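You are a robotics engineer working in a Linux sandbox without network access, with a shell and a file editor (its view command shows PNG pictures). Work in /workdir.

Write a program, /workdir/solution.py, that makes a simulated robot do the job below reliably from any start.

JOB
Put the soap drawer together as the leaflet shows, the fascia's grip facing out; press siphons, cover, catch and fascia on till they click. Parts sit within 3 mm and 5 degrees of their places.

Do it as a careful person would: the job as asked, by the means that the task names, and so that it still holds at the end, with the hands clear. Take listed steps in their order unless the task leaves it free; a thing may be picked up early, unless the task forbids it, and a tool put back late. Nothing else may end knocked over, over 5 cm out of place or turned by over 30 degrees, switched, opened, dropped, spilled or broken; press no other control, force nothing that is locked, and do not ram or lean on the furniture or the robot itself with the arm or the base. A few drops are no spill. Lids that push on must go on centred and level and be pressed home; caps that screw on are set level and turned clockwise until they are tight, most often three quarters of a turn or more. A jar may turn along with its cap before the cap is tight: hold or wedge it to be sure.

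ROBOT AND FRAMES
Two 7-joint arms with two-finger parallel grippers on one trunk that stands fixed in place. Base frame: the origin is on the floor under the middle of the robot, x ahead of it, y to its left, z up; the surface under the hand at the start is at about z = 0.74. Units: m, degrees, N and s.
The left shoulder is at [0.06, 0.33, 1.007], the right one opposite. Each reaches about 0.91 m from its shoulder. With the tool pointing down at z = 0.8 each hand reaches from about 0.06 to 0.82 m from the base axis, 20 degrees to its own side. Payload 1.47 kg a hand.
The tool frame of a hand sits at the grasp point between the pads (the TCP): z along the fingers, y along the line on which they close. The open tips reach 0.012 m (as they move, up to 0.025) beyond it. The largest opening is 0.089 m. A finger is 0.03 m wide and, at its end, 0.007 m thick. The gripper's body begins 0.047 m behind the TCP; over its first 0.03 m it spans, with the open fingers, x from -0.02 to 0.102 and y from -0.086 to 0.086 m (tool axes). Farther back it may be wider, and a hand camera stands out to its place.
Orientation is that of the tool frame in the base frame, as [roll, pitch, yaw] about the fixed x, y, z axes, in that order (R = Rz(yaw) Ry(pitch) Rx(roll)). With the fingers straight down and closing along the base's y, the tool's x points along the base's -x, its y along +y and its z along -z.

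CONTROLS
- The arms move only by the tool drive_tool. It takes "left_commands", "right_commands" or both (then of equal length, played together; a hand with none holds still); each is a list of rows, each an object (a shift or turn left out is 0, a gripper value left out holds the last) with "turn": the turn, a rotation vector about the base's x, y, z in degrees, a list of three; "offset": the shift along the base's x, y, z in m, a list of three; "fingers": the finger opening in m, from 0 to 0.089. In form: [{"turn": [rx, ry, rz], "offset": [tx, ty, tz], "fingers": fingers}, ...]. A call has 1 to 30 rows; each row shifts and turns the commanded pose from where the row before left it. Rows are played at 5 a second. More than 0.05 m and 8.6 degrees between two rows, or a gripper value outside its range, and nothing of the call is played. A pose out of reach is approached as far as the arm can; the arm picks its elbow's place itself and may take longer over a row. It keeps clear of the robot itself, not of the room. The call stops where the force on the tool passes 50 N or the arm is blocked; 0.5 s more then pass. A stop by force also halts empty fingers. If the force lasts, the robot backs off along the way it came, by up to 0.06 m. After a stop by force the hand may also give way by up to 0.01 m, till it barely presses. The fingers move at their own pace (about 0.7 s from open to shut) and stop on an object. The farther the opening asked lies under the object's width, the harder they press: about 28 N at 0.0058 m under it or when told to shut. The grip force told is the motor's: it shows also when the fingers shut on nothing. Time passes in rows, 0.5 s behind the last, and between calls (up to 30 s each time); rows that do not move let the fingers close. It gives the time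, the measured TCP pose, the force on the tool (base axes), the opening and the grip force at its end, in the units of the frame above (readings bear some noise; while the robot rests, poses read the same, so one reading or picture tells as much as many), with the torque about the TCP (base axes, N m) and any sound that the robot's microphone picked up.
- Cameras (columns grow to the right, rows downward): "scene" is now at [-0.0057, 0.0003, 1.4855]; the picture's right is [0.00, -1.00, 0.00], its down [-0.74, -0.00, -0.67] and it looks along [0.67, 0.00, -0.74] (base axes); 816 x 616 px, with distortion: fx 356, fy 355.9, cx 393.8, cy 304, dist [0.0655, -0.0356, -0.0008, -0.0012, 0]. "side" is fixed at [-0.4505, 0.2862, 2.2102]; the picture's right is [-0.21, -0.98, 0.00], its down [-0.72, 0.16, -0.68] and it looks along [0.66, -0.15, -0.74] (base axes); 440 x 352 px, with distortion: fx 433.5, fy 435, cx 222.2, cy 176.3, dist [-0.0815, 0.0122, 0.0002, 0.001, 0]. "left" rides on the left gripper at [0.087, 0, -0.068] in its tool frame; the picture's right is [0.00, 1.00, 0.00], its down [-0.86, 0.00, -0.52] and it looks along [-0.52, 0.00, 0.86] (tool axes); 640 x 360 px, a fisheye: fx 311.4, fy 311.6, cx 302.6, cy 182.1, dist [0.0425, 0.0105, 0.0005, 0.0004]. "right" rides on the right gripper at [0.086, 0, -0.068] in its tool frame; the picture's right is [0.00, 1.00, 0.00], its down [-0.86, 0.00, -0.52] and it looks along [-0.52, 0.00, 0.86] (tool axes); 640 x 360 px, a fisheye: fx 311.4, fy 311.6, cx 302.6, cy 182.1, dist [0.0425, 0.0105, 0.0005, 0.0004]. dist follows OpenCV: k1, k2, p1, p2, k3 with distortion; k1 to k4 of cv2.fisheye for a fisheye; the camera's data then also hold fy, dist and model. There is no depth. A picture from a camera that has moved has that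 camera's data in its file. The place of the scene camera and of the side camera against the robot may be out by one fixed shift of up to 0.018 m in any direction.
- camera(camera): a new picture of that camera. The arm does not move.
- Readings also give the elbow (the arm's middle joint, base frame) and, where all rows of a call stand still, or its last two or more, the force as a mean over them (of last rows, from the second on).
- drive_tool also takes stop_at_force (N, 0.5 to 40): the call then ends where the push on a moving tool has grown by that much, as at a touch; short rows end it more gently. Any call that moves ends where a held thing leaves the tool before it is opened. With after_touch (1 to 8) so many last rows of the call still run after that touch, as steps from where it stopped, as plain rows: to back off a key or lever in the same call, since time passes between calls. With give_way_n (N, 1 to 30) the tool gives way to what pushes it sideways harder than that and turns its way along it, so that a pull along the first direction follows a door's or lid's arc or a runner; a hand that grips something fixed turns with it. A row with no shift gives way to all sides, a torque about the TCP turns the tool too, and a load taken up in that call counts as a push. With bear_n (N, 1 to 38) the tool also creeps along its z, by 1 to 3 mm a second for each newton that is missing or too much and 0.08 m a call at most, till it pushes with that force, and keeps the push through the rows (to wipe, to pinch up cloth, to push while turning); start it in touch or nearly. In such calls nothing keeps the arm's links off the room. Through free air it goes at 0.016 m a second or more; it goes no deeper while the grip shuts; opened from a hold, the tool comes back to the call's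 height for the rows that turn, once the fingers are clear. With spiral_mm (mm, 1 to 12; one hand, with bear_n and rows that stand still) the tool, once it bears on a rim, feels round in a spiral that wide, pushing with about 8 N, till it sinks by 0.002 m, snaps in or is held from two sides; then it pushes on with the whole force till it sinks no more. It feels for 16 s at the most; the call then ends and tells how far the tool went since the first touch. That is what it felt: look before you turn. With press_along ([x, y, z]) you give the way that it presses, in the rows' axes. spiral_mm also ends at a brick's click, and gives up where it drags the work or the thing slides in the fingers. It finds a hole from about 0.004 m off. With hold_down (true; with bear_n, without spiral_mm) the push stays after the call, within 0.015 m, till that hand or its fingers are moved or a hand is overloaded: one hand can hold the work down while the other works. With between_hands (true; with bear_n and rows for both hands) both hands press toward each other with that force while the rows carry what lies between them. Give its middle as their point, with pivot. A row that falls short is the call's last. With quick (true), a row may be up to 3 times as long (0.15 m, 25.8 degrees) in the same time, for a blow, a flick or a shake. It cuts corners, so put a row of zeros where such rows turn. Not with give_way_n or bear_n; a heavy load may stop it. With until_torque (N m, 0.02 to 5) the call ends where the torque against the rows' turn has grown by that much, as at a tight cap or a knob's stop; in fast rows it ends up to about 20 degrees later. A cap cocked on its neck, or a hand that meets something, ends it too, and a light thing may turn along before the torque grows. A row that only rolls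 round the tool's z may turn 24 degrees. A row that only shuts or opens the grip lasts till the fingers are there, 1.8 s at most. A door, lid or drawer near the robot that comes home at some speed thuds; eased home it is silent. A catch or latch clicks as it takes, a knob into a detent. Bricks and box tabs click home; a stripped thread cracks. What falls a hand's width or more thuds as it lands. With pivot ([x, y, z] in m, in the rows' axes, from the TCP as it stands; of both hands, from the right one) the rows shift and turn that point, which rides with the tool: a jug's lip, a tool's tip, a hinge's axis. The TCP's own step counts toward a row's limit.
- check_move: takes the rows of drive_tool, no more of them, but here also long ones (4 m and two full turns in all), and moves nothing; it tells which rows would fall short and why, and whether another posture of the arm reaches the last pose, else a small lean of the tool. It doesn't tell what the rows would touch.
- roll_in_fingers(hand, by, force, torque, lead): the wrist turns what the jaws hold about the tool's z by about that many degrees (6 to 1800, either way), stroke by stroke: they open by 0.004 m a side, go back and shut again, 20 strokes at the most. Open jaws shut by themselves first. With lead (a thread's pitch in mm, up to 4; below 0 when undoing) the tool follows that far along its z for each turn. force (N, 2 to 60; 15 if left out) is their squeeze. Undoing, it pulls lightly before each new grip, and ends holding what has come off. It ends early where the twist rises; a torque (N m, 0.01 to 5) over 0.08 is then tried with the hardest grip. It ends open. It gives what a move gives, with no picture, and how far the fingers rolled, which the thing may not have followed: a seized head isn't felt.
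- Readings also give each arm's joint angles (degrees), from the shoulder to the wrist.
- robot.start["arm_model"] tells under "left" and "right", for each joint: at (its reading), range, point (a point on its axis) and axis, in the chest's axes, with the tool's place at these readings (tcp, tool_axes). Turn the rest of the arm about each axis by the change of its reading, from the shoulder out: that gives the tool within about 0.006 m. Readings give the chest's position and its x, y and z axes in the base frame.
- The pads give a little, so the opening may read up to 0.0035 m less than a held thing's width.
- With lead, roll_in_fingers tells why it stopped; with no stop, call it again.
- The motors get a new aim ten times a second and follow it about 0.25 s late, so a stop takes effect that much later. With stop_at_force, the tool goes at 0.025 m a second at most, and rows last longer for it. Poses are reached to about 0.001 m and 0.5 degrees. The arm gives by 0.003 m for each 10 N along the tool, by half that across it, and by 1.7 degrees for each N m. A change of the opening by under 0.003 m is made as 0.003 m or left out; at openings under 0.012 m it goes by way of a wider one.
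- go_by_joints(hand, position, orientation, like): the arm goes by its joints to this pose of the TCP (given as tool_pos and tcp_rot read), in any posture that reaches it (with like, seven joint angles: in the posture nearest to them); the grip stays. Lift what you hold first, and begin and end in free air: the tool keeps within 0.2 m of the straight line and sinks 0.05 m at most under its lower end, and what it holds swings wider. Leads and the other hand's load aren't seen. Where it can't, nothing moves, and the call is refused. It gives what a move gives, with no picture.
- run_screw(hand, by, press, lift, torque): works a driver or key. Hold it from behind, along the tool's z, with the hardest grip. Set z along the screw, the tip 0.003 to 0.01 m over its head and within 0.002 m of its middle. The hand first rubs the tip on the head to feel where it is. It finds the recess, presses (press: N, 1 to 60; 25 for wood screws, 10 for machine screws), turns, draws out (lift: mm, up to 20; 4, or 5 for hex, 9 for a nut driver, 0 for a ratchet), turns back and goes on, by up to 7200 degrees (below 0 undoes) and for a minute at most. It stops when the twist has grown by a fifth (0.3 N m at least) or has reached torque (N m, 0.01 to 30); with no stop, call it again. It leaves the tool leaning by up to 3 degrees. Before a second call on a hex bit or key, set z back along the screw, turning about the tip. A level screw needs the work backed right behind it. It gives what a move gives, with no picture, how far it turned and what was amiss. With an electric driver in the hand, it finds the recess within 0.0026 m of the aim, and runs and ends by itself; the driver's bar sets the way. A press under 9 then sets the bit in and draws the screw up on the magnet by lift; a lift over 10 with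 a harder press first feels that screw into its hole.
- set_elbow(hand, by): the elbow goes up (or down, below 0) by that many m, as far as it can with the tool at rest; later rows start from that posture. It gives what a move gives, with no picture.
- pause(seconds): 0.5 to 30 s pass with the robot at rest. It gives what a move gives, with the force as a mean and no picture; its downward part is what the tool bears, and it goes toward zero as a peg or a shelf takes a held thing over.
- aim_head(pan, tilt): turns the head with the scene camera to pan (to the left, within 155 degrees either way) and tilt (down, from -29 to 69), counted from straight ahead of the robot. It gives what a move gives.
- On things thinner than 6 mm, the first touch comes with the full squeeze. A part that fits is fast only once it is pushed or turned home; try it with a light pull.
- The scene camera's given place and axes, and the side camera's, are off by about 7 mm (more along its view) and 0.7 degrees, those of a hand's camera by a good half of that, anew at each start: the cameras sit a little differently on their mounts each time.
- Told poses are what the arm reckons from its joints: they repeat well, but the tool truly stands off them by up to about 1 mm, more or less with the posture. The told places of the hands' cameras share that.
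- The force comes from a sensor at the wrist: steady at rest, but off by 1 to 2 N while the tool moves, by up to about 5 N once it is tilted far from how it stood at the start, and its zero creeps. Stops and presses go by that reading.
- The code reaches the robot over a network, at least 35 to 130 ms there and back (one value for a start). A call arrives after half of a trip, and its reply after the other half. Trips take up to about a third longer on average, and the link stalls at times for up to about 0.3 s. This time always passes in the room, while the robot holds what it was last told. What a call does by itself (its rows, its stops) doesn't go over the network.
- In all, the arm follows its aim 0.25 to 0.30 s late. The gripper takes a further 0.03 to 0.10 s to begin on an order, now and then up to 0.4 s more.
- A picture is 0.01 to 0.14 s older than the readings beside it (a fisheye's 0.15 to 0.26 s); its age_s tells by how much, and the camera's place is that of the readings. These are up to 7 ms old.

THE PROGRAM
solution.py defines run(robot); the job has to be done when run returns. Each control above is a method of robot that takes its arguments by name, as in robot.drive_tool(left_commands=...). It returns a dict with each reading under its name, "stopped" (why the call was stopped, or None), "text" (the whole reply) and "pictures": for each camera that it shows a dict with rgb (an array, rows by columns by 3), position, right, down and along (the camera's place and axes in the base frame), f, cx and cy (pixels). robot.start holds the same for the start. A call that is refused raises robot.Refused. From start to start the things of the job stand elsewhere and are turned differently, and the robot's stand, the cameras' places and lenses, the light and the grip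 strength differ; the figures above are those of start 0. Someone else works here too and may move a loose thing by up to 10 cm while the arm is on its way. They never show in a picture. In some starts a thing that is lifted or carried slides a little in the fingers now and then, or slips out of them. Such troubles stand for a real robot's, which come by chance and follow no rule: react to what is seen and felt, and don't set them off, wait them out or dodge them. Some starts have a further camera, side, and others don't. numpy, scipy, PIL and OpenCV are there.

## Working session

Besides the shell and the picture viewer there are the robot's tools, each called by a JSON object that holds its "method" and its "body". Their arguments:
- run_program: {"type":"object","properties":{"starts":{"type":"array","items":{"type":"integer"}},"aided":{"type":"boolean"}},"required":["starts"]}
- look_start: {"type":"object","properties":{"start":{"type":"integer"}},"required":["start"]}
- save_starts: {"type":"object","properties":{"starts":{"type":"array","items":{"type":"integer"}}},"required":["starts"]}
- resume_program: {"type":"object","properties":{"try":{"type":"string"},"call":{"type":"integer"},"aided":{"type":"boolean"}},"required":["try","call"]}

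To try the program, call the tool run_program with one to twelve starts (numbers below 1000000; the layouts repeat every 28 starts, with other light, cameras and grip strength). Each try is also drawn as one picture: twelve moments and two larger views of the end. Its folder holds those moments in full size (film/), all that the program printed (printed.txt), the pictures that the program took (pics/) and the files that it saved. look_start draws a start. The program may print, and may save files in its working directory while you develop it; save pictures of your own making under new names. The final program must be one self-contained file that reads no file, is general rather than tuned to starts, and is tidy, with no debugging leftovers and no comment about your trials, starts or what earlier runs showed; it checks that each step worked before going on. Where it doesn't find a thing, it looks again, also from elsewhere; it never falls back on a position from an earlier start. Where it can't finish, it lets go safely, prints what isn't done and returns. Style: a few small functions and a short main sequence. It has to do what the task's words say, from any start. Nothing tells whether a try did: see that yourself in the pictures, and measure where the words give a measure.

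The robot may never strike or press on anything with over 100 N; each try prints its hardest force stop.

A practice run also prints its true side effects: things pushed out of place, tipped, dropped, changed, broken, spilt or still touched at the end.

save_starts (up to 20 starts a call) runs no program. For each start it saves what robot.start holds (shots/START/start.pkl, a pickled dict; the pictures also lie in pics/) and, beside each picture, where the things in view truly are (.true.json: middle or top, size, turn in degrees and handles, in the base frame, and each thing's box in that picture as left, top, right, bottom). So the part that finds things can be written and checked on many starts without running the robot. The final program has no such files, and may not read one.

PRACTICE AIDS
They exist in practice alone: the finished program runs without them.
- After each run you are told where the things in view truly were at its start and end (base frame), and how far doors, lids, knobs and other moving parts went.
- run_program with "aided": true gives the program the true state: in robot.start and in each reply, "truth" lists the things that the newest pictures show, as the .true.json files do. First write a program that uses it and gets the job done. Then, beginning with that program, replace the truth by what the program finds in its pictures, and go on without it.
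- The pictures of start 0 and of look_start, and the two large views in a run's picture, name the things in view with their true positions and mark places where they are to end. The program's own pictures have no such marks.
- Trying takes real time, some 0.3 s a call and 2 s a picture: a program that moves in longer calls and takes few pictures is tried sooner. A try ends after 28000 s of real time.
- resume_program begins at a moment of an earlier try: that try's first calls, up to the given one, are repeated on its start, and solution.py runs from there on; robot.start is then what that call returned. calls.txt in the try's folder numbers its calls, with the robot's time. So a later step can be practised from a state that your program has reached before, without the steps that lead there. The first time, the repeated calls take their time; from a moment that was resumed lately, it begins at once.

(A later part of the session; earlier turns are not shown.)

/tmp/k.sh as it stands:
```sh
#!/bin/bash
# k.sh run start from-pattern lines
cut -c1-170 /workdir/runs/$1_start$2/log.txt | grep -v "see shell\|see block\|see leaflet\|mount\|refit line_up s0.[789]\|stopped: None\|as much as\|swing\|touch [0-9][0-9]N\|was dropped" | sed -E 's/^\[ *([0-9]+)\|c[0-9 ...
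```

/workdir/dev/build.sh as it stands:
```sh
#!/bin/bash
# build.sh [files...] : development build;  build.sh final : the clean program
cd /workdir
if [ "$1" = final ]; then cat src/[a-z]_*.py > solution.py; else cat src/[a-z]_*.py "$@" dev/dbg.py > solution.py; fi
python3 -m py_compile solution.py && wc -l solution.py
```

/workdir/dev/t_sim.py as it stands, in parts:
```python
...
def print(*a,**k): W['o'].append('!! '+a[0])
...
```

{"method": "run_program", "body": {"starts": [118,119,120,121,122,123,124,125,126,127,128,129]}}

```text
start 118: the program ran to its end; ended at 996 s after 544 calls; force stops 0; side effects: none; picture: runs/017_start118/film.png
truly, at the start (base frame, m): soap drawer shell middle [0.628, -0.041, 0.766], turned -96.0 degrees; liquid gate middle [0.598, 0.123, 0.778], turned -66.0 degrees; prewash divider middle [0.638, 0.14, 0.778], turned -66.0 degrees; blue siphon middle [0.412, -0.013, 0.75], turned 147.0 degrees; green siphon middle [0.469, -0.217, 0.752], turned -75.0 degrees; softener cover middle [0.733, -0.24, 0.753], turned 134.0 degrees; release catch middle [0.551, -0.291, 0.749], turned -161.0 degrees; drawer fascia middle [0.857, 0.237, 0.751], turned 137.0 degrees; slotted block middle [0.618, 0.131, 0.749], turned 24.0 degrees; soap drawer leaflet middle [0.919, -0.15, 0.873], turned -90.0 degrees
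truly, at the end (base frame, m): soap drawer shell middle [0.413, 0.125, 0.766], turned -96.0 degrees; liquid gate middle [0.461, 0.173, 0.778], turned -96.0 degrees; prewash divider middle [0.409, 0.067, 0.778], turned -96.0 degrees; blue siphon middle [0.373, 0.123, 0.767], turned 159.0 degrees; green siphon middle [0.466, 0.113, 0.767], turned 96.0 degrees; softener cover middle [0.371, 0.123, 0.797], turned -96.0 degrees; release catch middle [0.519, 0.108, 0.791], turned -96.0 degrees; drawer fascia middle [0.302, 0.137, 0.782], turned -96.0 degrees
Trying again, as the blue siphon slipped out of the fingers.
Trying again, as the blue siphon slipped out of the fingers.
Trying again, as the catch slipped out of the fingers.
Trying again, as the fascia slipped out of the fingers.
The soap drawer is together.

start 119: the program ran to its end; ended at 741 s after 379 calls; force stops 0; side effects: none; picture: runs/017_start119/film.png
truly, at the start (base frame, m): soap drawer shell middle [0.426, -0.032, 0.766], turned -110.0 degrees; liquid gate middle [0.589, 0.259, 0.778], turned -77.0 degrees; prewash divider middle [0.632, 0.269, 0.778], turned -77.0 degrees; blue siphon middle [0.673, 0.07, 0.75], turned 164.0 degrees; green siphon middle [0.66, -0.095, 0.752], turned -28.0 degrees; softener cover middle [0.476, -0.298, 0.753], turned -80.0 degrees; release catch middle [0.655, -0.011, 0.749], turned 175.0 degrees; drawer fascia middle [0.808, 0.194, 0.751], turned -87.0 degrees; slotted block middle [0.611, 0.264, 0.749], turned 13.0 degrees
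truly, at the end (base frame, m): soap drawer shell middle [0.427, -0.037, 0.766], turned -110.0 degrees; liquid gate middle [0.484, -0.002, 0.778], turned -110.0 degrees; prewash divider middle [0.409, -0.092, 0.778], turned -110.0 degrees; blue siphon middle [0.388, -0.029, 0.767], turned 55.0 degrees; green siphon middle [0.476, -0.061, 0.767], turned 114.0 degrees; softener cover middle [0.386, -0.028, 0.797], turned 70.0 degrees; release catch middle [0.526, -0.079, 0.791], turned 70.0 degrees; drawer fascia middle [0.323, 0.001, 0.782], turned -110.0 degrees; slotted block middle [0.611, 0.264, 0.749], turned 13.0 degrees
The soap drawer is together.

start 120: the program ran to its end; ended at 820 s after 430 calls; force stops 0; side effects: none; picture: runs/017_start120/film.png
truly, at the start (base frame, m): soap drawer shell middle [0.696, 0.08, 0.766], turned 93.0 degrees; liquid gate middle [0.729, 0.244, 0.778], turned -85.0 degrees; prewash divider middle [0.773, 0.248, 0.778], turned -85.0 degrees; blue siphon middle [0.613, 0.289, 0.75], turned 145.0 degrees; green siphon middle [0.572, -0.214, 0.752], turned 152.0 degrees; softener cover middle [0.738, -0.108, 0.753], turned -55.0 degrees; release catch middle [0.521, -0.016, 0.749], turned -7.0 degrees; drawer fascia middle [0.441, 0.207, 0.751], turned -25.0 degrees
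truly, at the end (base frame, m): soap drawer shell middle [0.432, -0.129, 0.766], turned 63.0 degrees; liquid gate middle [0.37, -0.156, 0.778], turned -117.0 degrees; prewash divider middle [0.457, -0.076, 0.778], turned -117.0 degrees; blue siphon middle [0.47, -0.142, 0.767], turned 47.0 degrees; green siphon middle [0.387, -0.099, 0.767], turned 64.0 degrees; softener cover middle [0.472, -0.142, 0.797], turned 63.0 degrees; release catch middle [0.339, -0.075, 0.791], turned -117.0 degrees; drawer fascia middle [0.531, -0.179, 0.782], turned 63.0 degrees
The soap drawer is together.

start 121: the program ran to its end; ended at 665 s after 364 calls; force stops 0; side effects: none; picture: runs/017_start121/film.png
truly, at the start (base frame, m): soap drawer shell middle [0.565, 0.086, 0.766], turned -89.0 degrees; liquid gate middle [0.644, 0.422, 0.778], turned -101.0 degrees; prewash divider middle [0.687, 0.413, 0.778], turned -101.0 degrees; blue siphon middle [0.597, 0.289, 0.75], turned -123.0 degrees; green siphon middle [0.65, -0.083, 0.752], turned 176.0 degrees; softener cover middle [0.537, -0.113, 0.753], turned 24.0 degrees; release catch middle [0.441, -0.179, 0.749], turned -73.0 degrees; drawer fascia middle [0.759, 0.169, 0.751], turned 80.0 degrees
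truly, at the end (base frame, m): soap drawer shell middle [0.575, 0.084, 0.766], turned -89.0 degrees; liquid gate middle [0.617, 0.137, 0.778], turned -89.0 degrees; prewash divider middle [0.578, 0.025, 0.778], turned -89.0 degrees; green siphon middle [0.629, 0.079, 0.767], turned 30.0 degrees; softener cover middle [0.534, 0.078, 0.797], turned 91.0 degrees; release catch middle [0.682, 0.079, 0.791], turned 91.0 degrees; drawer fascia middle [0.464, 0.083, 0.782], turned -89.0 degrees; slotted block middle [0.665, 0.417, 0.749], turned -11.0 degrees
The soap drawer is together.

start 122: the program ran to its end; ended at 870 s after 459 calls; force stops 0; side effects: none; picture: runs/017_start122/film.png
truly, at the start (base frame, m): soap drawer shell middle [0.452, 0.103, 0.766], turned 63.0 degrees; liquid gate middle [0.683, 0.278, 0.778], turned -103.0 degrees; prewash divider middle [0.726, 0.268, 0.778], turned -103.0 degrees; blue siphon middle [0.866, 0.29, 0.75], turned 160.0 degrees; green siphon middle [0.547, -0.081, 0.752], turned 137.0 degrees; softener cover middle [0.661, -0.299, 0.753], turned 7.0 degrees; release catch middle [0.459, -0.205, 0.749], turned 177.0 degrees; drawer fascia middle [0.475, 0.398, 0.751], turned 33.0 degrees; slotted block middle [0.704, 0.273, 0.749], turned -13.0 degrees
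truly, at the end (base frame, m): soap drawer shell middle [0.461, 0.102, 0.766], turned 63.0 degrees; liquid gate middle [0.401, 0.074, 0.778], turned -117.0 degrees; prewash divider middle [0.486, 0.154, 0.778], turned -117.0 degrees; blue siphon middle [0.499, 0.089, 0.767], turned -85.0 degrees; green siphon middle [0.415, 0.131, 0.767], turned -100.0 degrees; softener cover middle [0.501, 0.088, 0.797], turned 63.0 degrees; release catch middle [0.368, 0.155, 0.791], turned -117.0 degrees; drawer fascia middle [0.561, 0.052, 0.782], turned 63.0 degrees
Trying again, as the fingers missed the blue siphon.
The soap drawer is together.

start 123: the program ran to its end; ended at 636 s after 359 calls; force stops 0; side effects: none; picture: runs/017_start123/film.png
truly, at the start (base frame, m): soap drawer shell middle [0.513, -0.057, 0.766], turned 2.0 degrees; liquid gate middle [0.53, 0.143, 0.778], turned -75.0 degrees; prewash divider middle [0.573, 0.154, 0.778], turned -75.0 degrees; blue siphon middle [0.592, 0.302, 0.75], turned 61.0 degrees; green siphon middle [0.65, -0.446, 0.752], turned -104.0 degrees; softener cover middle [0.708, -0.085, 0.753], turned -107.0 degrees; release catch middle [0.53, -0.322, 0.749], turned 156.0 degrees; drawer fascia middle [0.813, 0.187, 0.751], turned 50.0 degrees; slotted block middle [0.551, 0.148, 0.749], turned 15.0 degrees
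truly, at the end (base frame, m): soap drawer shell middle [0.522, -0.052, 0.766], turned 2.0 degrees; liquid gate middle [0.468, -0.013, 0.778], turned -178.0 degrees; prewash divider middle [0.58, -0.049, 0.778], turned 2.0 degrees; blue siphon middle [0.529, -0.092, 0.767], turned 31.0 degrees; green siphon middle [0.526, 0.002, 0.767], turned -13.0 degrees; softener cover middle [0.529, -0.094, 0.797], turned 2.0 degrees; release catch middle [0.524, 0.055, 0.791], turned -177.0 degrees; drawer fascia middle [0.526, -0.164, 0.782], turned 2.0 degrees
The soap drawer is together.

start 124: the program ran to its end; ended at 684 s after 367 calls; force stops 0; side effects: none; picture: runs/017_start124/film.png
truly, at the start (base frame, m): soap drawer shell middle [0.452, -0.001, 0.766], turned 96.0 degrees; liquid gate middle [0.609, 0.252, 0.778], turned -119.0 degrees; prewash divider middle [0.648, 0.231, 0.778], turned -119.0 degrees; blue siphon middle [0.917, 0.194, 0.75], turned -162.0 degrees; green siphon middle [0.354, -0.254, 0.752], turned 104.0 degrees; softener cover middle [0.678, -0.048, 0.753], turned -137.0 degrees; release catch middle [0.62, -0.18, 0.749], turned 58.0 degrees; drawer fascia middle [0.734, 0.294, 0.751], turned 108.0 degrees
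truly, at the end (base frame, m): soap drawer shell middle [0.462, 0.005, 0.766], turned 97.0 degrees; liquid gate middle [0.426, -0.052, 0.778], turned 97.0 degrees; prewash divider middle [0.453, 0.062, 0.778], turned -83.0 degrees; green siphon middle [0.408, 0.004, 0.767], turned -85.0 degrees; softener cover middle [0.502, 0.016, 0.797], turned -83.0 degrees; release catch middle [0.355, -0.002, 0.791], turned -83.0 degrees; drawer fascia middle [0.573, 0.019, 0.782], turned 97.0 degrees
The soap drawer is together.

start 125: the program ran to its end; ended at 685 s after 380 calls; force stops 0; side effects: none; picture: runs/017_start125/film.png
truly, at the start (base frame, m): soap drawer shell middle [0.618, -0.02, 0.766], turned 179.0 degrees; liquid gate middle [0.696, 0.278, 0.778], turned -80.0 degrees; prewash divider middle [0.739, 0.286, 0.778], turned -80.0 degrees; blue siphon middle [0.775, 0.023, 0.75], turned -7.0 degrees; green siphon middle [0.489, -0.186, 0.752], turned 13.0 degrees; softener cover middle [0.748, -0.275, 0.753], turned -34.0 degrees; release catch middle [0.605, -0.214, 0.749], turned -102.0 degrees; drawer fascia middle [0.767, 0.188, 0.751], turned -156.0 degrees
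truly, at the end (base frame, m): soap drawer shell middle [0.489, 0.05, 0.766], turned 179.0 degrees; liquid gate middle [0.54, 0.007, 0.778], turned 179.0 degrees; prewash divider middle [0.431, 0.049, 0.778], turned 179.0 degrees; blue siphon middle [0.483, 0.09, 0.767], turned 178.0 degrees; green siphon middle [0.482, -0.004, 0.767], turned 14.0 degrees; softener cover middle [0.483, 0.092, 0.797], turned -1.0 degrees; release catch middle [0.482, -0.057, 0.791], turned 179.0 degrees; drawer fascia middle [0.49, 0.162, 0.782], turned 179.0 degrees
The soap drawer is together.

start 126: the program ran to its end; ended at 802 s after 438 calls; force stops 0; side effects: none; picture: runs/017_start126/film.png
truly, at the start (base frame, m): soap drawer shell middle [0.652, -0.064, 0.766], turned -150.0 degrees; liquid gate middle [0.493, 0.16, 0.778], turned -99.0 degrees; prewash divider middle [0.536, 0.152, 0.778], turned -99.0 degrees; blue siphon middle [0.457, 0.019, 0.75], turned -13.0 degrees; green siphon middle [0.474, -0.068, 0.752], turned -175.0 degrees; softener cover middle [0.621, -0.328, 0.753], turned -178.0 degrees; release catch middle [0.446, -0.236, 0.749], turned -27.0 degrees; drawer fascia middle [0.822, 0.24, 0.751], turned -59.0 degrees; slotted block middle [0.514, 0.156, 0.749], turned -9.0 degrees
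truly, at the end (base frame, m): soap drawer shell middle [0.543, 0.432, 0.766], turned -149.0 degrees; liquid gate middle [0.61, 0.424, 0.778], turned 32.0 degrees; prewash divider middle [0.495, 0.4, 0.778], turned -149.0 degrees; green siphon middle [0.566, 0.383, 0.767], turned -134.0 degrees; softener cover middle [0.516, 0.464, 0.797], turned -149.0 degrees; release catch middle [0.594, 0.338, 0.791], turned -149.0 degrees; drawer fascia middle [0.485, 0.527, 0.782], turned -149.0 degrees
Trying again, as the cover slipped out of the fingers.
The soap drawer is together.

start 127: the program ran to its end; ended at 813 s after 442 calls; force stops 0; side effects: none; picture: runs/017_start127/film.png
truly, at the start (base frame, m): soap drawer shell middle [0.663, 0.1, 0.766], turned -90.0 degrees; liquid gate middle [0.573, 0.384, 0.778], turned -118.0 degrees; prewash divider middle [0.611, 0.363, 0.778], turned -118.0 degrees; blue siphon middle [0.818, 0.062, 0.75], turned -48.0 degrees; green siphon middle [0.479, 0.148, 0.752], turned -53.0 degrees; softener cover middle [0.668, -0.19, 0.753], turned 84.0 degrees; release catch middle [0.479, -0.118, 0.749], turned 165.0 degrees; drawer fascia middle [0.867, 0.44, 0.751], turned -66.0 degrees; slotted block middle [0.592, 0.373, 0.749], turned -28.0 degrees
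truly, at the end (base frame, m): soap drawer shell middle [0.621, 0.103, 0.766], turned 150.0 degrees; liquid gate middle [0.645, 0.04, 0.778], turned 150.0 degrees; prewash divider middle [0.57, 0.13, 0.778], turned 150.0 degrees; green siphon middle [0.589, 0.059, 0.767], turned 101.0 degrees; softener cover middle [0.636, 0.142, 0.797], turned 150.0 degrees; release catch middle [0.562, 0.013, 0.791], turned 150.0 degrees; drawer fascia middle [0.676, 0.199, 0.782], turned 150.0 degrees; slotted block middle [0.592, 0.373, 0.749], turned -28.0 degrees
The soap drawer is together.

start 128: the program ran to its end; ended at 1456 s after 713 calls; force stops 0; side effects: none; picture: runs/017_start128/film.png
truly, at the start (base frame, m): soap drawer shell middle [0.555, -0.074, 0.766], turned 85.0 degrees; liquid gate middle [0.609, 0.248, 0.778], turned -51.0 degrees; prewash divider middle [0.643, 0.275, 0.778], turned -51.0 degrees; blue siphon middle [0.753, 0.058, 0.75], turned 32.0 degrees; green siphon middle [0.713, -0.347, 0.752], turned -10.0 degrees; softener cover middle [0.504, -0.25, 0.753], turned 66.0 degrees; release catch middle [0.655, -0.281, 0.749], turned 54.0 degrees; drawer fascia middle [0.852, 0.208, 0.751], turned 89.0 degrees; slotted block middle [0.626, 0.262, 0.749], turned 39.0 degrees; soap drawer leaflet middle [0.887, -0.267, 0.873], turned -92.0 degrees
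truly, at the end (base frame, m): soap drawer shell middle [0.562, -0.075, 0.766], turned 85.0 degrees; liquid gate middle [0.517, -0.123, 0.778], turned -95.0 degrees; prewash divider middle [0.566, -0.016, 0.778], turned 85.0 degrees; green siphon middle [0.509, -0.064, 0.767], turned -100.0 degrees; softener cover middle [0.604, -0.072, 0.797], turned 85.0 degrees; release catch middle [0.456, -0.06, 0.791], turned -95.0 degrees; drawer fascia middle [0.674, -0.084, 0.782], turned 85.0 degrees
Trying again, as the green siphon slipped out of the fingers.
Trying again, as the blue siphon slipped out of the fingers.
Trying again, as the blue siphon slipped out of the fingers.
Trying again, as the blue siphon did not end in its seat.
Trying again, as the blue siphon slipped out of the fingers.
Trying again, as the fascia slipped out of the fingers.
The soap drawer is together.

start 129: the program ran to its end; ended at 756 s after 415 calls; force stops 0; side effects: none; picture: runs/017_start129/film.png
truly, at the start (base frame, m): soap drawer shell middle [0.609, 0.014, 0.766], turned 64.0 degrees; liquid gate middle [0.543, 0.275, 0.778], turned -89.0 degrees; prewash divider middle [0.587, 0.276, 0.778], turned -89.0 degrees; blue siphon middle [0.646, 0.23, 0.75], turned 12.0 degrees; green siphon middle [0.716, -0.253, 0.752], turned 112.0 degrees; softener cover middle [0.495, -0.243, 0.753], turned 151.0 degrees; release catch middle [0.643, -0.183, 0.749], turned 52.0 degrees; drawer fascia middle [0.908, 0.242, 0.751], turned 106.0 degrees; slotted block middle [0.565, 0.276, 0.749], turned 1.0 degrees
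truly, at the end (base frame, m): soap drawer shell middle [0.501, 0.059, 0.766], turned 64.0 degrees; liquid gate middle [0.441, 0.031, 0.778], turned -116.0 degrees; prewash divider middle [0.525, 0.113, 0.778], turned -116.0 degrees; blue siphon middle [0.54, 0.047, 0.767], turned -13.0 degrees; green siphon middle [0.455, 0.088, 0.767], turned -144.0 degrees; softener cover middle [0.541, 0.047, 0.797], turned -116.0 degrees; release catch middle [0.407, 0.111, 0.791], turned -116.0 degrees; drawer fascia middle [0.601, 0.011, 0.782], turned 64.0 degrees; slotted block middle [0.565, 0.276, 0.749], turned 1.0 degrees
The soap drawer is together.
```

```bash
cd /workdir; ls runs/017_start128 | head -20; ls runs/017_start128/pics | tail -5; tail -n 5 runs/017_start128/printed.txt; ls dev/*.py | wc -l; grep -l "truly" runs/017_start128/*.txt
```

```text
calls.txt
film
film.png
log.pkl
log.txt
pics
printed.txt
replies.txt
solution.py
745_left.png
751_right.json
751_right.png
759_right.json
759_right.png
Trying again, as the blue siphon slipped out of the fingers.
Trying again, as the blue siphon did not end in its seat.
Trying again, as the blue siphon slipped out of the fingers.
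Trying again, as the fascia slipped out of the fingers.
The soap drawer is together.
28
```

View /workdir/runs/017_start128/film.png

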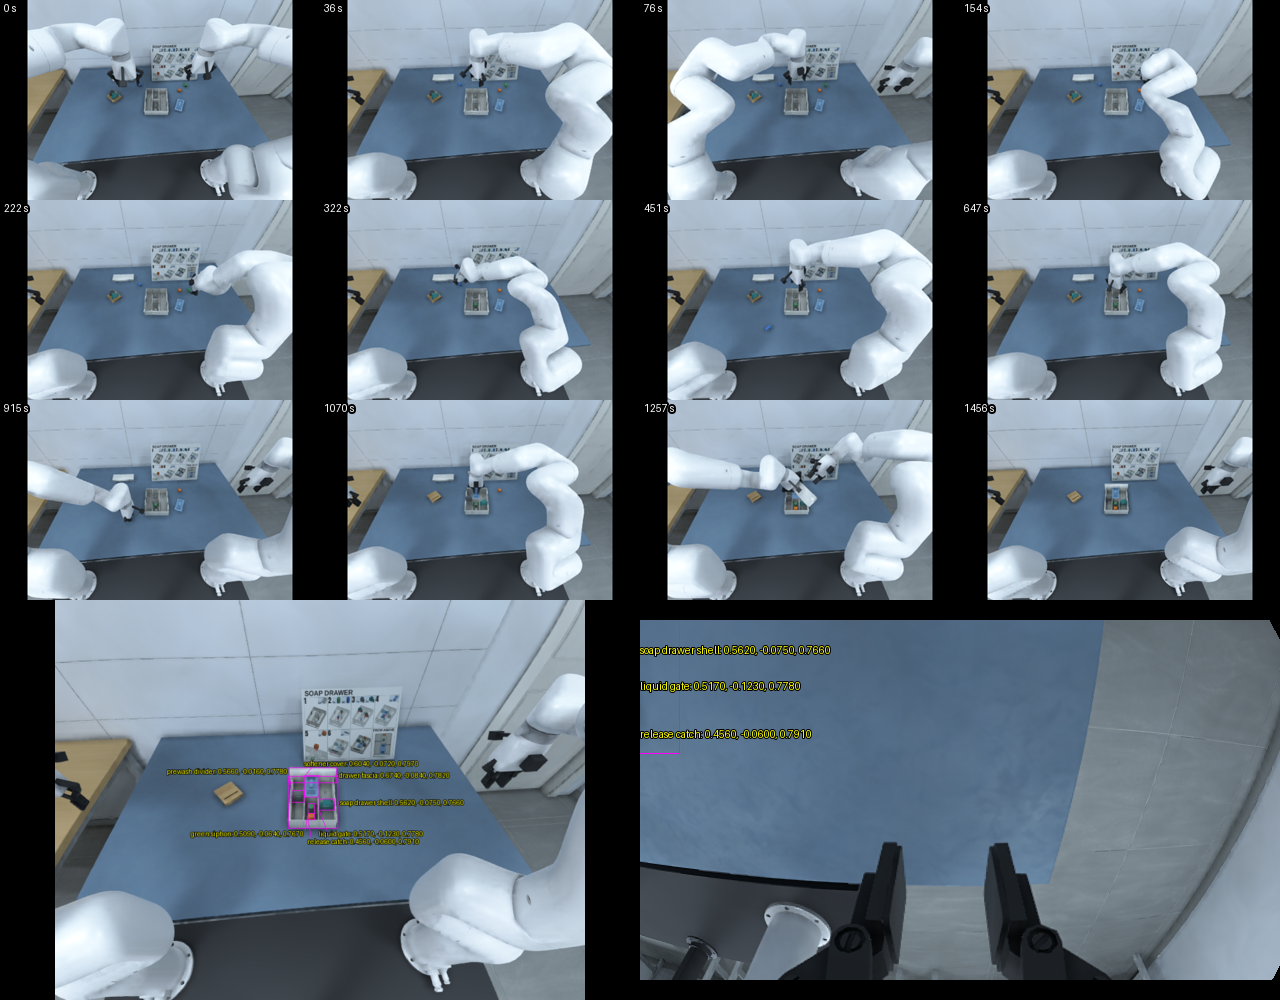

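```bash
cd /workdir/dev; cat > check_end.py <<'EOF'
"""rows: start; shell x y yaw; then name x y z yaw ... (mm)"""
import sys,numpy as np
SEAT={'g':(-52,30,778),'d':(58,-10,778),'b':(6,-52,767),'n':(6,42,767),'c':(6,-53.5,797),'k':(6,95,791),'f':(0,-123,782)}
for line in sys.stdin:
    p=[q.split() for q in line.strip().split(';')]
    if len(p)<2: continue
    x,y,yaw=map(float,p[1]); a=np.radians(yaw); R=np.array([[np.cos(a),-np.sin(a)],[np.sin(a),np.cos(a)]]); o=np.array([x,y])+R@(0,12)
    w=0; wa=0; seen=''
    for n,*v in p[2:]:
        v=list(map(float,v)); l=R.T@(v[:2]-o); e=np.linalg.norm([*(l-SEAT[n][:2]),v[2]-SEAT[n][2]]); w=max(w,e); seen+=n
        if n not in 'bn':
            m=360 if n=='f' else 180; wa=max(wa,abs((v[3]-yaw+m/2)%m-m/2))
    print(p[0][0],'worst %.1f mm %.0f deg'%(w,wa),'unlisted:',''.join(set(SEAT)-set(seen)) or '-')
EOF
python3 check_end.py <<'EOF'
118;413 125 -96;g 461 173 778 -96;d 409 67 778 -96;b 373 123 767;n 466 113 767;c 371 123 797 -96;k 519 108 791 -96;f 302 137 782 -96
119;427 -37 -110;g 484 -2 778 -110;d 409 -92 778 -110;b 388 -29 767;n 476 -61 767;c 386 -28 797 70;k 526 -79 791 70;f 323 1 782 -110
120;432 -129 63;g 370 -156 778 -117;d 457 -76 778 -117;b 470 -142 767;n 387 -99 767;c 472 -142 797 63;k 339 -75 791 -117;f 531 -179 782 63
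121;575 84 -89;g 617 137 778 -89;d 578 25 778 -89;n 629 79 767;c 534 78 797 91;k 682 79 791 91;f 464 83 782 -89
122;461 102 63;g 401 74 778 -117;d 486 154 778 -117;b 499 89 767;n 415 131 767;c 501 88 797 63;k 368 155 791 -117;f 561 52 782 63
123;522 -52 2;g 468 -13 778 -178;d 580 -49 778 2;b 529 -92 767;n 526 2 767;c 529 -94 797 2;k 524 55 791 -177;f 526 -164 782 2
124;462 5 97;g 426 -52 778 97;d 453 62 778 -83;n 408 4 767;c 502 16 797 -83;k 355 -2 791 -83;f 573 19 782 97
125;489 50 179;g 540 7 778 179;d 431 49 778 179;b 483 90 767;n 482 -4 767;c 483 92 797 -1;k 482 -57 791 179;f 490 162 782 179
126;543 432 -149;g 610 424 778 32;d 495 400 778 -149;n 566 383 767;c 516 464 797 -149;k 594 338 791 -149;f 485 527 782 -149
127;621 103 150;g 645 40 778 150;d 570 130 778 150;n 589 59 767;c 636 142 797 150;k 562 13 791 150;f 676 199 782 150
128;562 -75 85;g 517 -123 778 -95;d 566 -16 778 85;n 509 -64 767;c 604 -72 797 85;k 456 -60 791 -95;f 674 -84 782 85
129;501 59 64;g 441 31 778 -116;d 525 113 778 -116;b 540 47 767;n 455 88 767;c 541 47 797 -116;k 407 111 791 -116;f 601 11 782 64
EOF
cd /workdir; for s in $(seq 118 129); do echo "$s snaps: $(grep -c 'heard.*snap' runs/017_start$s/replies.txt) | $(grep 'DONE\|SITS\|TOP PRESS' runs/017_start$s/log.txt | sed -E 's/^\[[^]]*\] //; s/ +/ /g; s/DONE //; s/ siphon//' | tr '\n' ',' | cut -c1-230)"; done
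```

```text
118 worst 1.0 mm 0 deg unlisted: -
119 worst 0.6 mm 0 deg unlisted: -
120 worst 1.0 mm 0 deg unlisted: -
121 worst 1.0 mm 0 deg unlisted: b
122 worst 1.3 mm 0 deg unlisted: -
123 worst 1.3 mm 1 deg unlisted: -
124 worst 1.0 mm 0 deg unlisted: b
125 worst 1.4 mm 0 deg unlisted: -
126 worst 1.5 mm 1 deg unlisted: b
127 worst 0.6 mm 0 deg unlisted: b
128 worst 1.6 mm 0 deg unlisted: b
129 worst 1.1 mm 0 deg unlisted: -
118 snaps: 5 | green ,blue ,divider DOUBT ,SITS divider True ,gate DOUBT ,SITS gate True ,cover ,catch ,fascia ,
119 snaps: 5 | green ,blue ,divider DOUBT ,SITS divider True ,gate DOUBT ,SITS gate True ,cover ,catch ,fascia ,
120 snaps: 5 | green ,blue ,divider DOUBT ,SITS divider True ,gate DOUBT ,SITS gate True ,cover ,catch ,fascia ,
121 snaps: 5 | green ,blue ,divider DOUBT ,SITS divider True ,gate DOUBT ,SITS gate True ,cover ,catch ,fascia ,
122 snaps: 5 | green ,blue ,divider DOUBT ,SITS divider True ,gate DOUBT ,SITS gate True ,cover ,catch ,fascia ,
123 snaps: 5 | green ,blue ,divider DOUBT ,SITS divider True ,gate DOUBT ,SITS gate True ,cover ,catch ,fascia ,
124 snaps: 5 | green DOUBT ,SITS green True ,TOP PRESS True,blue ,divider DOUBT ,SITS divider True ,gate DOUBT ,SITS gate True ,cover ,catch ,fascia ,
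125 snaps: 5 | green ,blue ,divider DOUBT ,SITS divider True ,gate DOUBT ,SITS gate True ,cover ,catch ,fascia ,
126 snaps: 5 | green ,blue ,divider DOUBT ,SITS divider True ,gate DOUBT ,SITS gate True ,cover ,catch ,fascia ,
127 snaps: 5 | green ,blue ,divider DOUBT ,SITS divider True ,gate DOUBT ,SITS gate True ,cover ,catch ,fascia ,
128 snaps: 5 | green ,blue DOUBT ,SITS blue False ,blue ,divider DOUBT ,SITS divider True ,gate DOUBT ,SITS gate True ,cover ,catch ,fascia ,
129 snaps: 5 | green ,blue ,divider DOUBT ,SITS divider True ,gate DOUBT ,SITS gate True ,cover ,catch ,fascia ,
```

```bash
cd /workdir; /tmp/k.sh 017 128 "INSERT green" 130 | cut -c1-150 | grep -v "see .* sure *$" | head -90
```

```text
256 p20 INSERT green siphon r c0.2 lean 0>0 w24 g0.0 at(500,-63)
274 p22 hold green siphon w24.0 s 0.28 d [ 0.3 -1.1 1. ] [ 0.3 0.1 -0.1] est(499 -62 79 t0) 
278 p22 touch 7N True z 84.7 from goal [ 0.6 0.2 28.4] 
282 p23 hold green siphon w24.0 s 0.28 d [ 0.4 -1. 0.9] [-0.1 0.2 -0. ] est(501 -63 79 t0) 
289 p23 touch 5N True z 56.6 from goal [ 0. -1.1 0.3] 
295 p23 DONE green siphon 
306 p24 MOVE blue siphon r c3.4 lean 28>28 w20 g0.7 at(419,104)
333 p25 !! Failed: the blue siphon slipped out of the fingers (420.4 589.8 239.9 | -179.8 0.4 0.3) (465.2 108.8 113.4 | -156.6 -8.7 -105.8)
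377 p29 MOVE blue siphon l c2.1 lean 0>0 w20 g0.0 at(380,108)
400 p30 touch 3N True z 27.3 left 2.8 
407 p31 MOVE blue siphon l c2.5 lean 45>45 w20 g1.1 at(380,90)
436 p32 !! Failed: the blue siphon slipped out of the fingers (396.3 90.8 117.2 | -174.8 -43.2 -4.2) (419.9 -590.0 239.6 | 179.9 -0.1 0.3)
458 p35 see blue siphon s0.82/0.82 t90 | s0.74/0.74 t90 (344.4 131.3 10) y-149 
471 p36 MOVE blue siphon r c3.6 lean 28>62 w20 g0.7 at(530,120)
514 p37 touch 3N True z 32.9 left 5.9 SNAP
529 p38 INSERT blue siphon l c0.3 lean 0>0 w20 g0.0 at(594,-72)
546 p39 !! Failed: the blue siphon slipped out of the fingers (592.7 -72.5 106.4 | -180.0 -0.1 95.2) (420.2 -589.4 239.9 | 179.6 0.1 0.0)
550 p39 DONE blue siphon DOUBT 
561 p40 refit sits s0.09 [-0. 0.1 0.2] [ 0.3 -0. 0. ]
574 p41 refit sits s0.00 [0. 0. 0.] [0. 0. 0.]
574 p41 SITS blue siphon False 
574 p41 !! Failed: the blue siphon did not end in its seat
600 p44 see blue siphon [] 
612 p45 see blue siphon [] 
624 p46 see ANY blue siphon s0.67/0.67 t90 | s0.66/0.66 t90 (566.0 -85.1 14) y-93 
624 p46 TIP left (506.3 13.2 49.3 | 175.0 44.8 -172.9) (396.2 523.7 67.3 | 139.1 20.7 -112.2) (525.6 299.5 131.1 | -90.0 -30.0 -90.0)
722 p47 touch 3N True z 50.5 left 4.2 
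727 p47 SURVEY 90
750 p51 see catch s0.73/0.73 t90 | s0.73/0.73 t90 | s0.70/0.70 t90 | s0.63/0.63 t90 (654.1 -281.4 9) y-125 
789 p52 MOVE blue siphon l c3.1 lean 28>62 w20 g0.7 at(440,120)
818 p53 !! Failed: the blue siphon slipped out of the fingers (444.9 220.1 108.6 | 145.0 -0.4 -35.2) (420.3 -590.1 240.2 | -179.9 0.2 -0.1)
844 p56 see blue siphon s0.89/0.89 t90 | s0.86/0.86 t90 (437.6 127.2 10) y-179 
857 p57 MOVE blue siphon l c2.4 lean 28>62 w20 g0.7 at(410,120)
897 p58 touch 3N True z 32.7 left 5.7 
905 p59 INSERT blue siphon l c0.3 lean 0>0 w20 g0.0 at(593,-73)
924 p61 poor hold s0.23
924 p61 hold blue siphon w19.5 s 0.27 d [ 0.3 -0.6 -0.3] [0.1 0.1 0.1] est(594 -74 79 t0) 
931 p61 touch 5N True z 55.9 from goal [ 0.9 -0.4 0.7] 
944 p61 DONE blue siphon 
948 p62 INSERT divider l c0.6 lean 0>0 w28 g0.0 at(555,-18)
972 p64 hold divider w28.0 s 0.37 d [1. 0.1 1. ] [-0.1 -0.4 0. ] est(557 -18 94 t1) 
980 p64 touch 5N True z 81.4 from goal [ 0.3 0.2 -1. ] 
983 p64 DONE divider DOUBT 
986 p65 refit sits s0.44 [ 1. -0.4 -1.3] [-0.7 -0.8 -0.2]
986 p65 SITS divider True 
991 p66 INSERT gate l c0.4 lean 0>0 w28 g0.0 at(511,-126)
1010 p68 hold gate w28.0 s 0.31 d [-0.7 -0.3 1.2] [-0.1 0. -0.1] est(510 -127 95 t0) 
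1018 p68 touch 5N True z 81.5 from goal [-0.1 -0.6 -1.5] 
1022 p68 DONE gate DOUBT 
1033 p69 refit sits s0.62 [ 1. 0.1 -0.6] [-0. -0.9 -0.3]
1033 p69 SITS gate True 
1038 p70 INSERT cover r c0.4 lean 0>0 w12 g0.0 at(597,-76)
1057 p72 hold cover w12.0 s 0.32 d [-0.8 0.2 0.8] [0. 0.2 0.1] est(596 -76 74 t0) 
1062 p72 touch 5N True z 84.7 from goal [0.1 0. 0.8] 
1072 p72 DONE cover 
1076 p73 MOVE catch r c2.1 lean 0>0 w24 g0.0 at(549,-264)
1101 p74 touch 3N True z 27.3 left 2.9 SNAP
1107 p75 MOVE catch r c2.7 lean 28>62 w24 g0.7 at(560,-270)
1138 p76 touch 3N True z 28.5 left 3.8 SNAP
1148 p77 INSERT catch r c0.4 lean 0>0 w24 g0.0 at(449,-63)
1168 p79 poor hold s0.21
1168 p79 poor hold s0.16
1168 p79 hold catch w24.0 s 0.26 d [0.3 0.1 0.2] [-0. 0.1 0. ] est(449 -63 74 t0) 
1174 p79 touch 5N True z 80.4 from goal [ 0.4 -0.2 0.5] 
1187 p79 DONE catch 
1201 p80 DRAG fascia left (826.0 258.2 46.0 | 174.3 24.4 103.6) [0. 0.] [-89. 13.6]
1216 p80 touch 4N True z 47.6 left 26.6 
1225 p81 HAND l c2.3 lean 3>35 w72 g1.2 at(450,-80) / r c1.7 lean 0>0 w22 g0.0 at(380,150)
1253 p83 poor hold s0.23
1253 p83 hold fascia w72.0 s 0.23 d [-0.7 0.9 1. ] [ 0.1 -0.4 0.4] est(465 -105 209 t55) 
1258 p84 refit hand_over s0.92 [-2.1 0.2 0.9] [-0.2 0.7 0. ]
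1278 p84 !! Failed: the fascia slipped out of the fingers (420.2 590.6 240.6 | -179.7 0.3 -0.1) (395.9 149.6 144.7 | -179.8 -0.2 0.0)
1326 p88 HAND l c1.9 lean 0>55 w72 g1.2 at(540,80) / r c0.9 lean 0>0 w22 g0.0 at(350,150)
1353 p90 poor hold s0.17
1353 p90 poor hold s0.07
1353 p90 poor hold s0.09
1353 p90 hold fascia w72.0 s 0.09 d [-1.4 0.7 -1.3] [-0.1 -0.5 0.3] est(532 63 219 t35) 
1359 p91 refit hand_over s0.90 [-2. -0.1 -0.5] [ 0.4 0.8 -0.4]
1389 p91 touch 3N True z 80.0 left 3.1 SNAP
1407 p92 INSERT fascia r c0.6 lean 0>0 w22 g0.0 at(670,-85)
1434 p94 hold fascia w25.3 s 0.49 d [ 1.1 -1.9 -0.3] [-0.9 -0.1 0.2] est(668 -83 96 t1) 
1442 p94 touch 5N True z 86.9 from goal [0.8 0.5 2.5] 
1451 p94 DONE fascia 
1456 p94 seated ['green siphon', 'blue siphon', 'divider', 'gate', 'cover', 'catch', 'fascia']
1456 p94 END real 5616 cpu 318
```

```bash
cd /workdir; bash dev/build.sh dev/p_drop.py
```

```text
1931 solution.py
```

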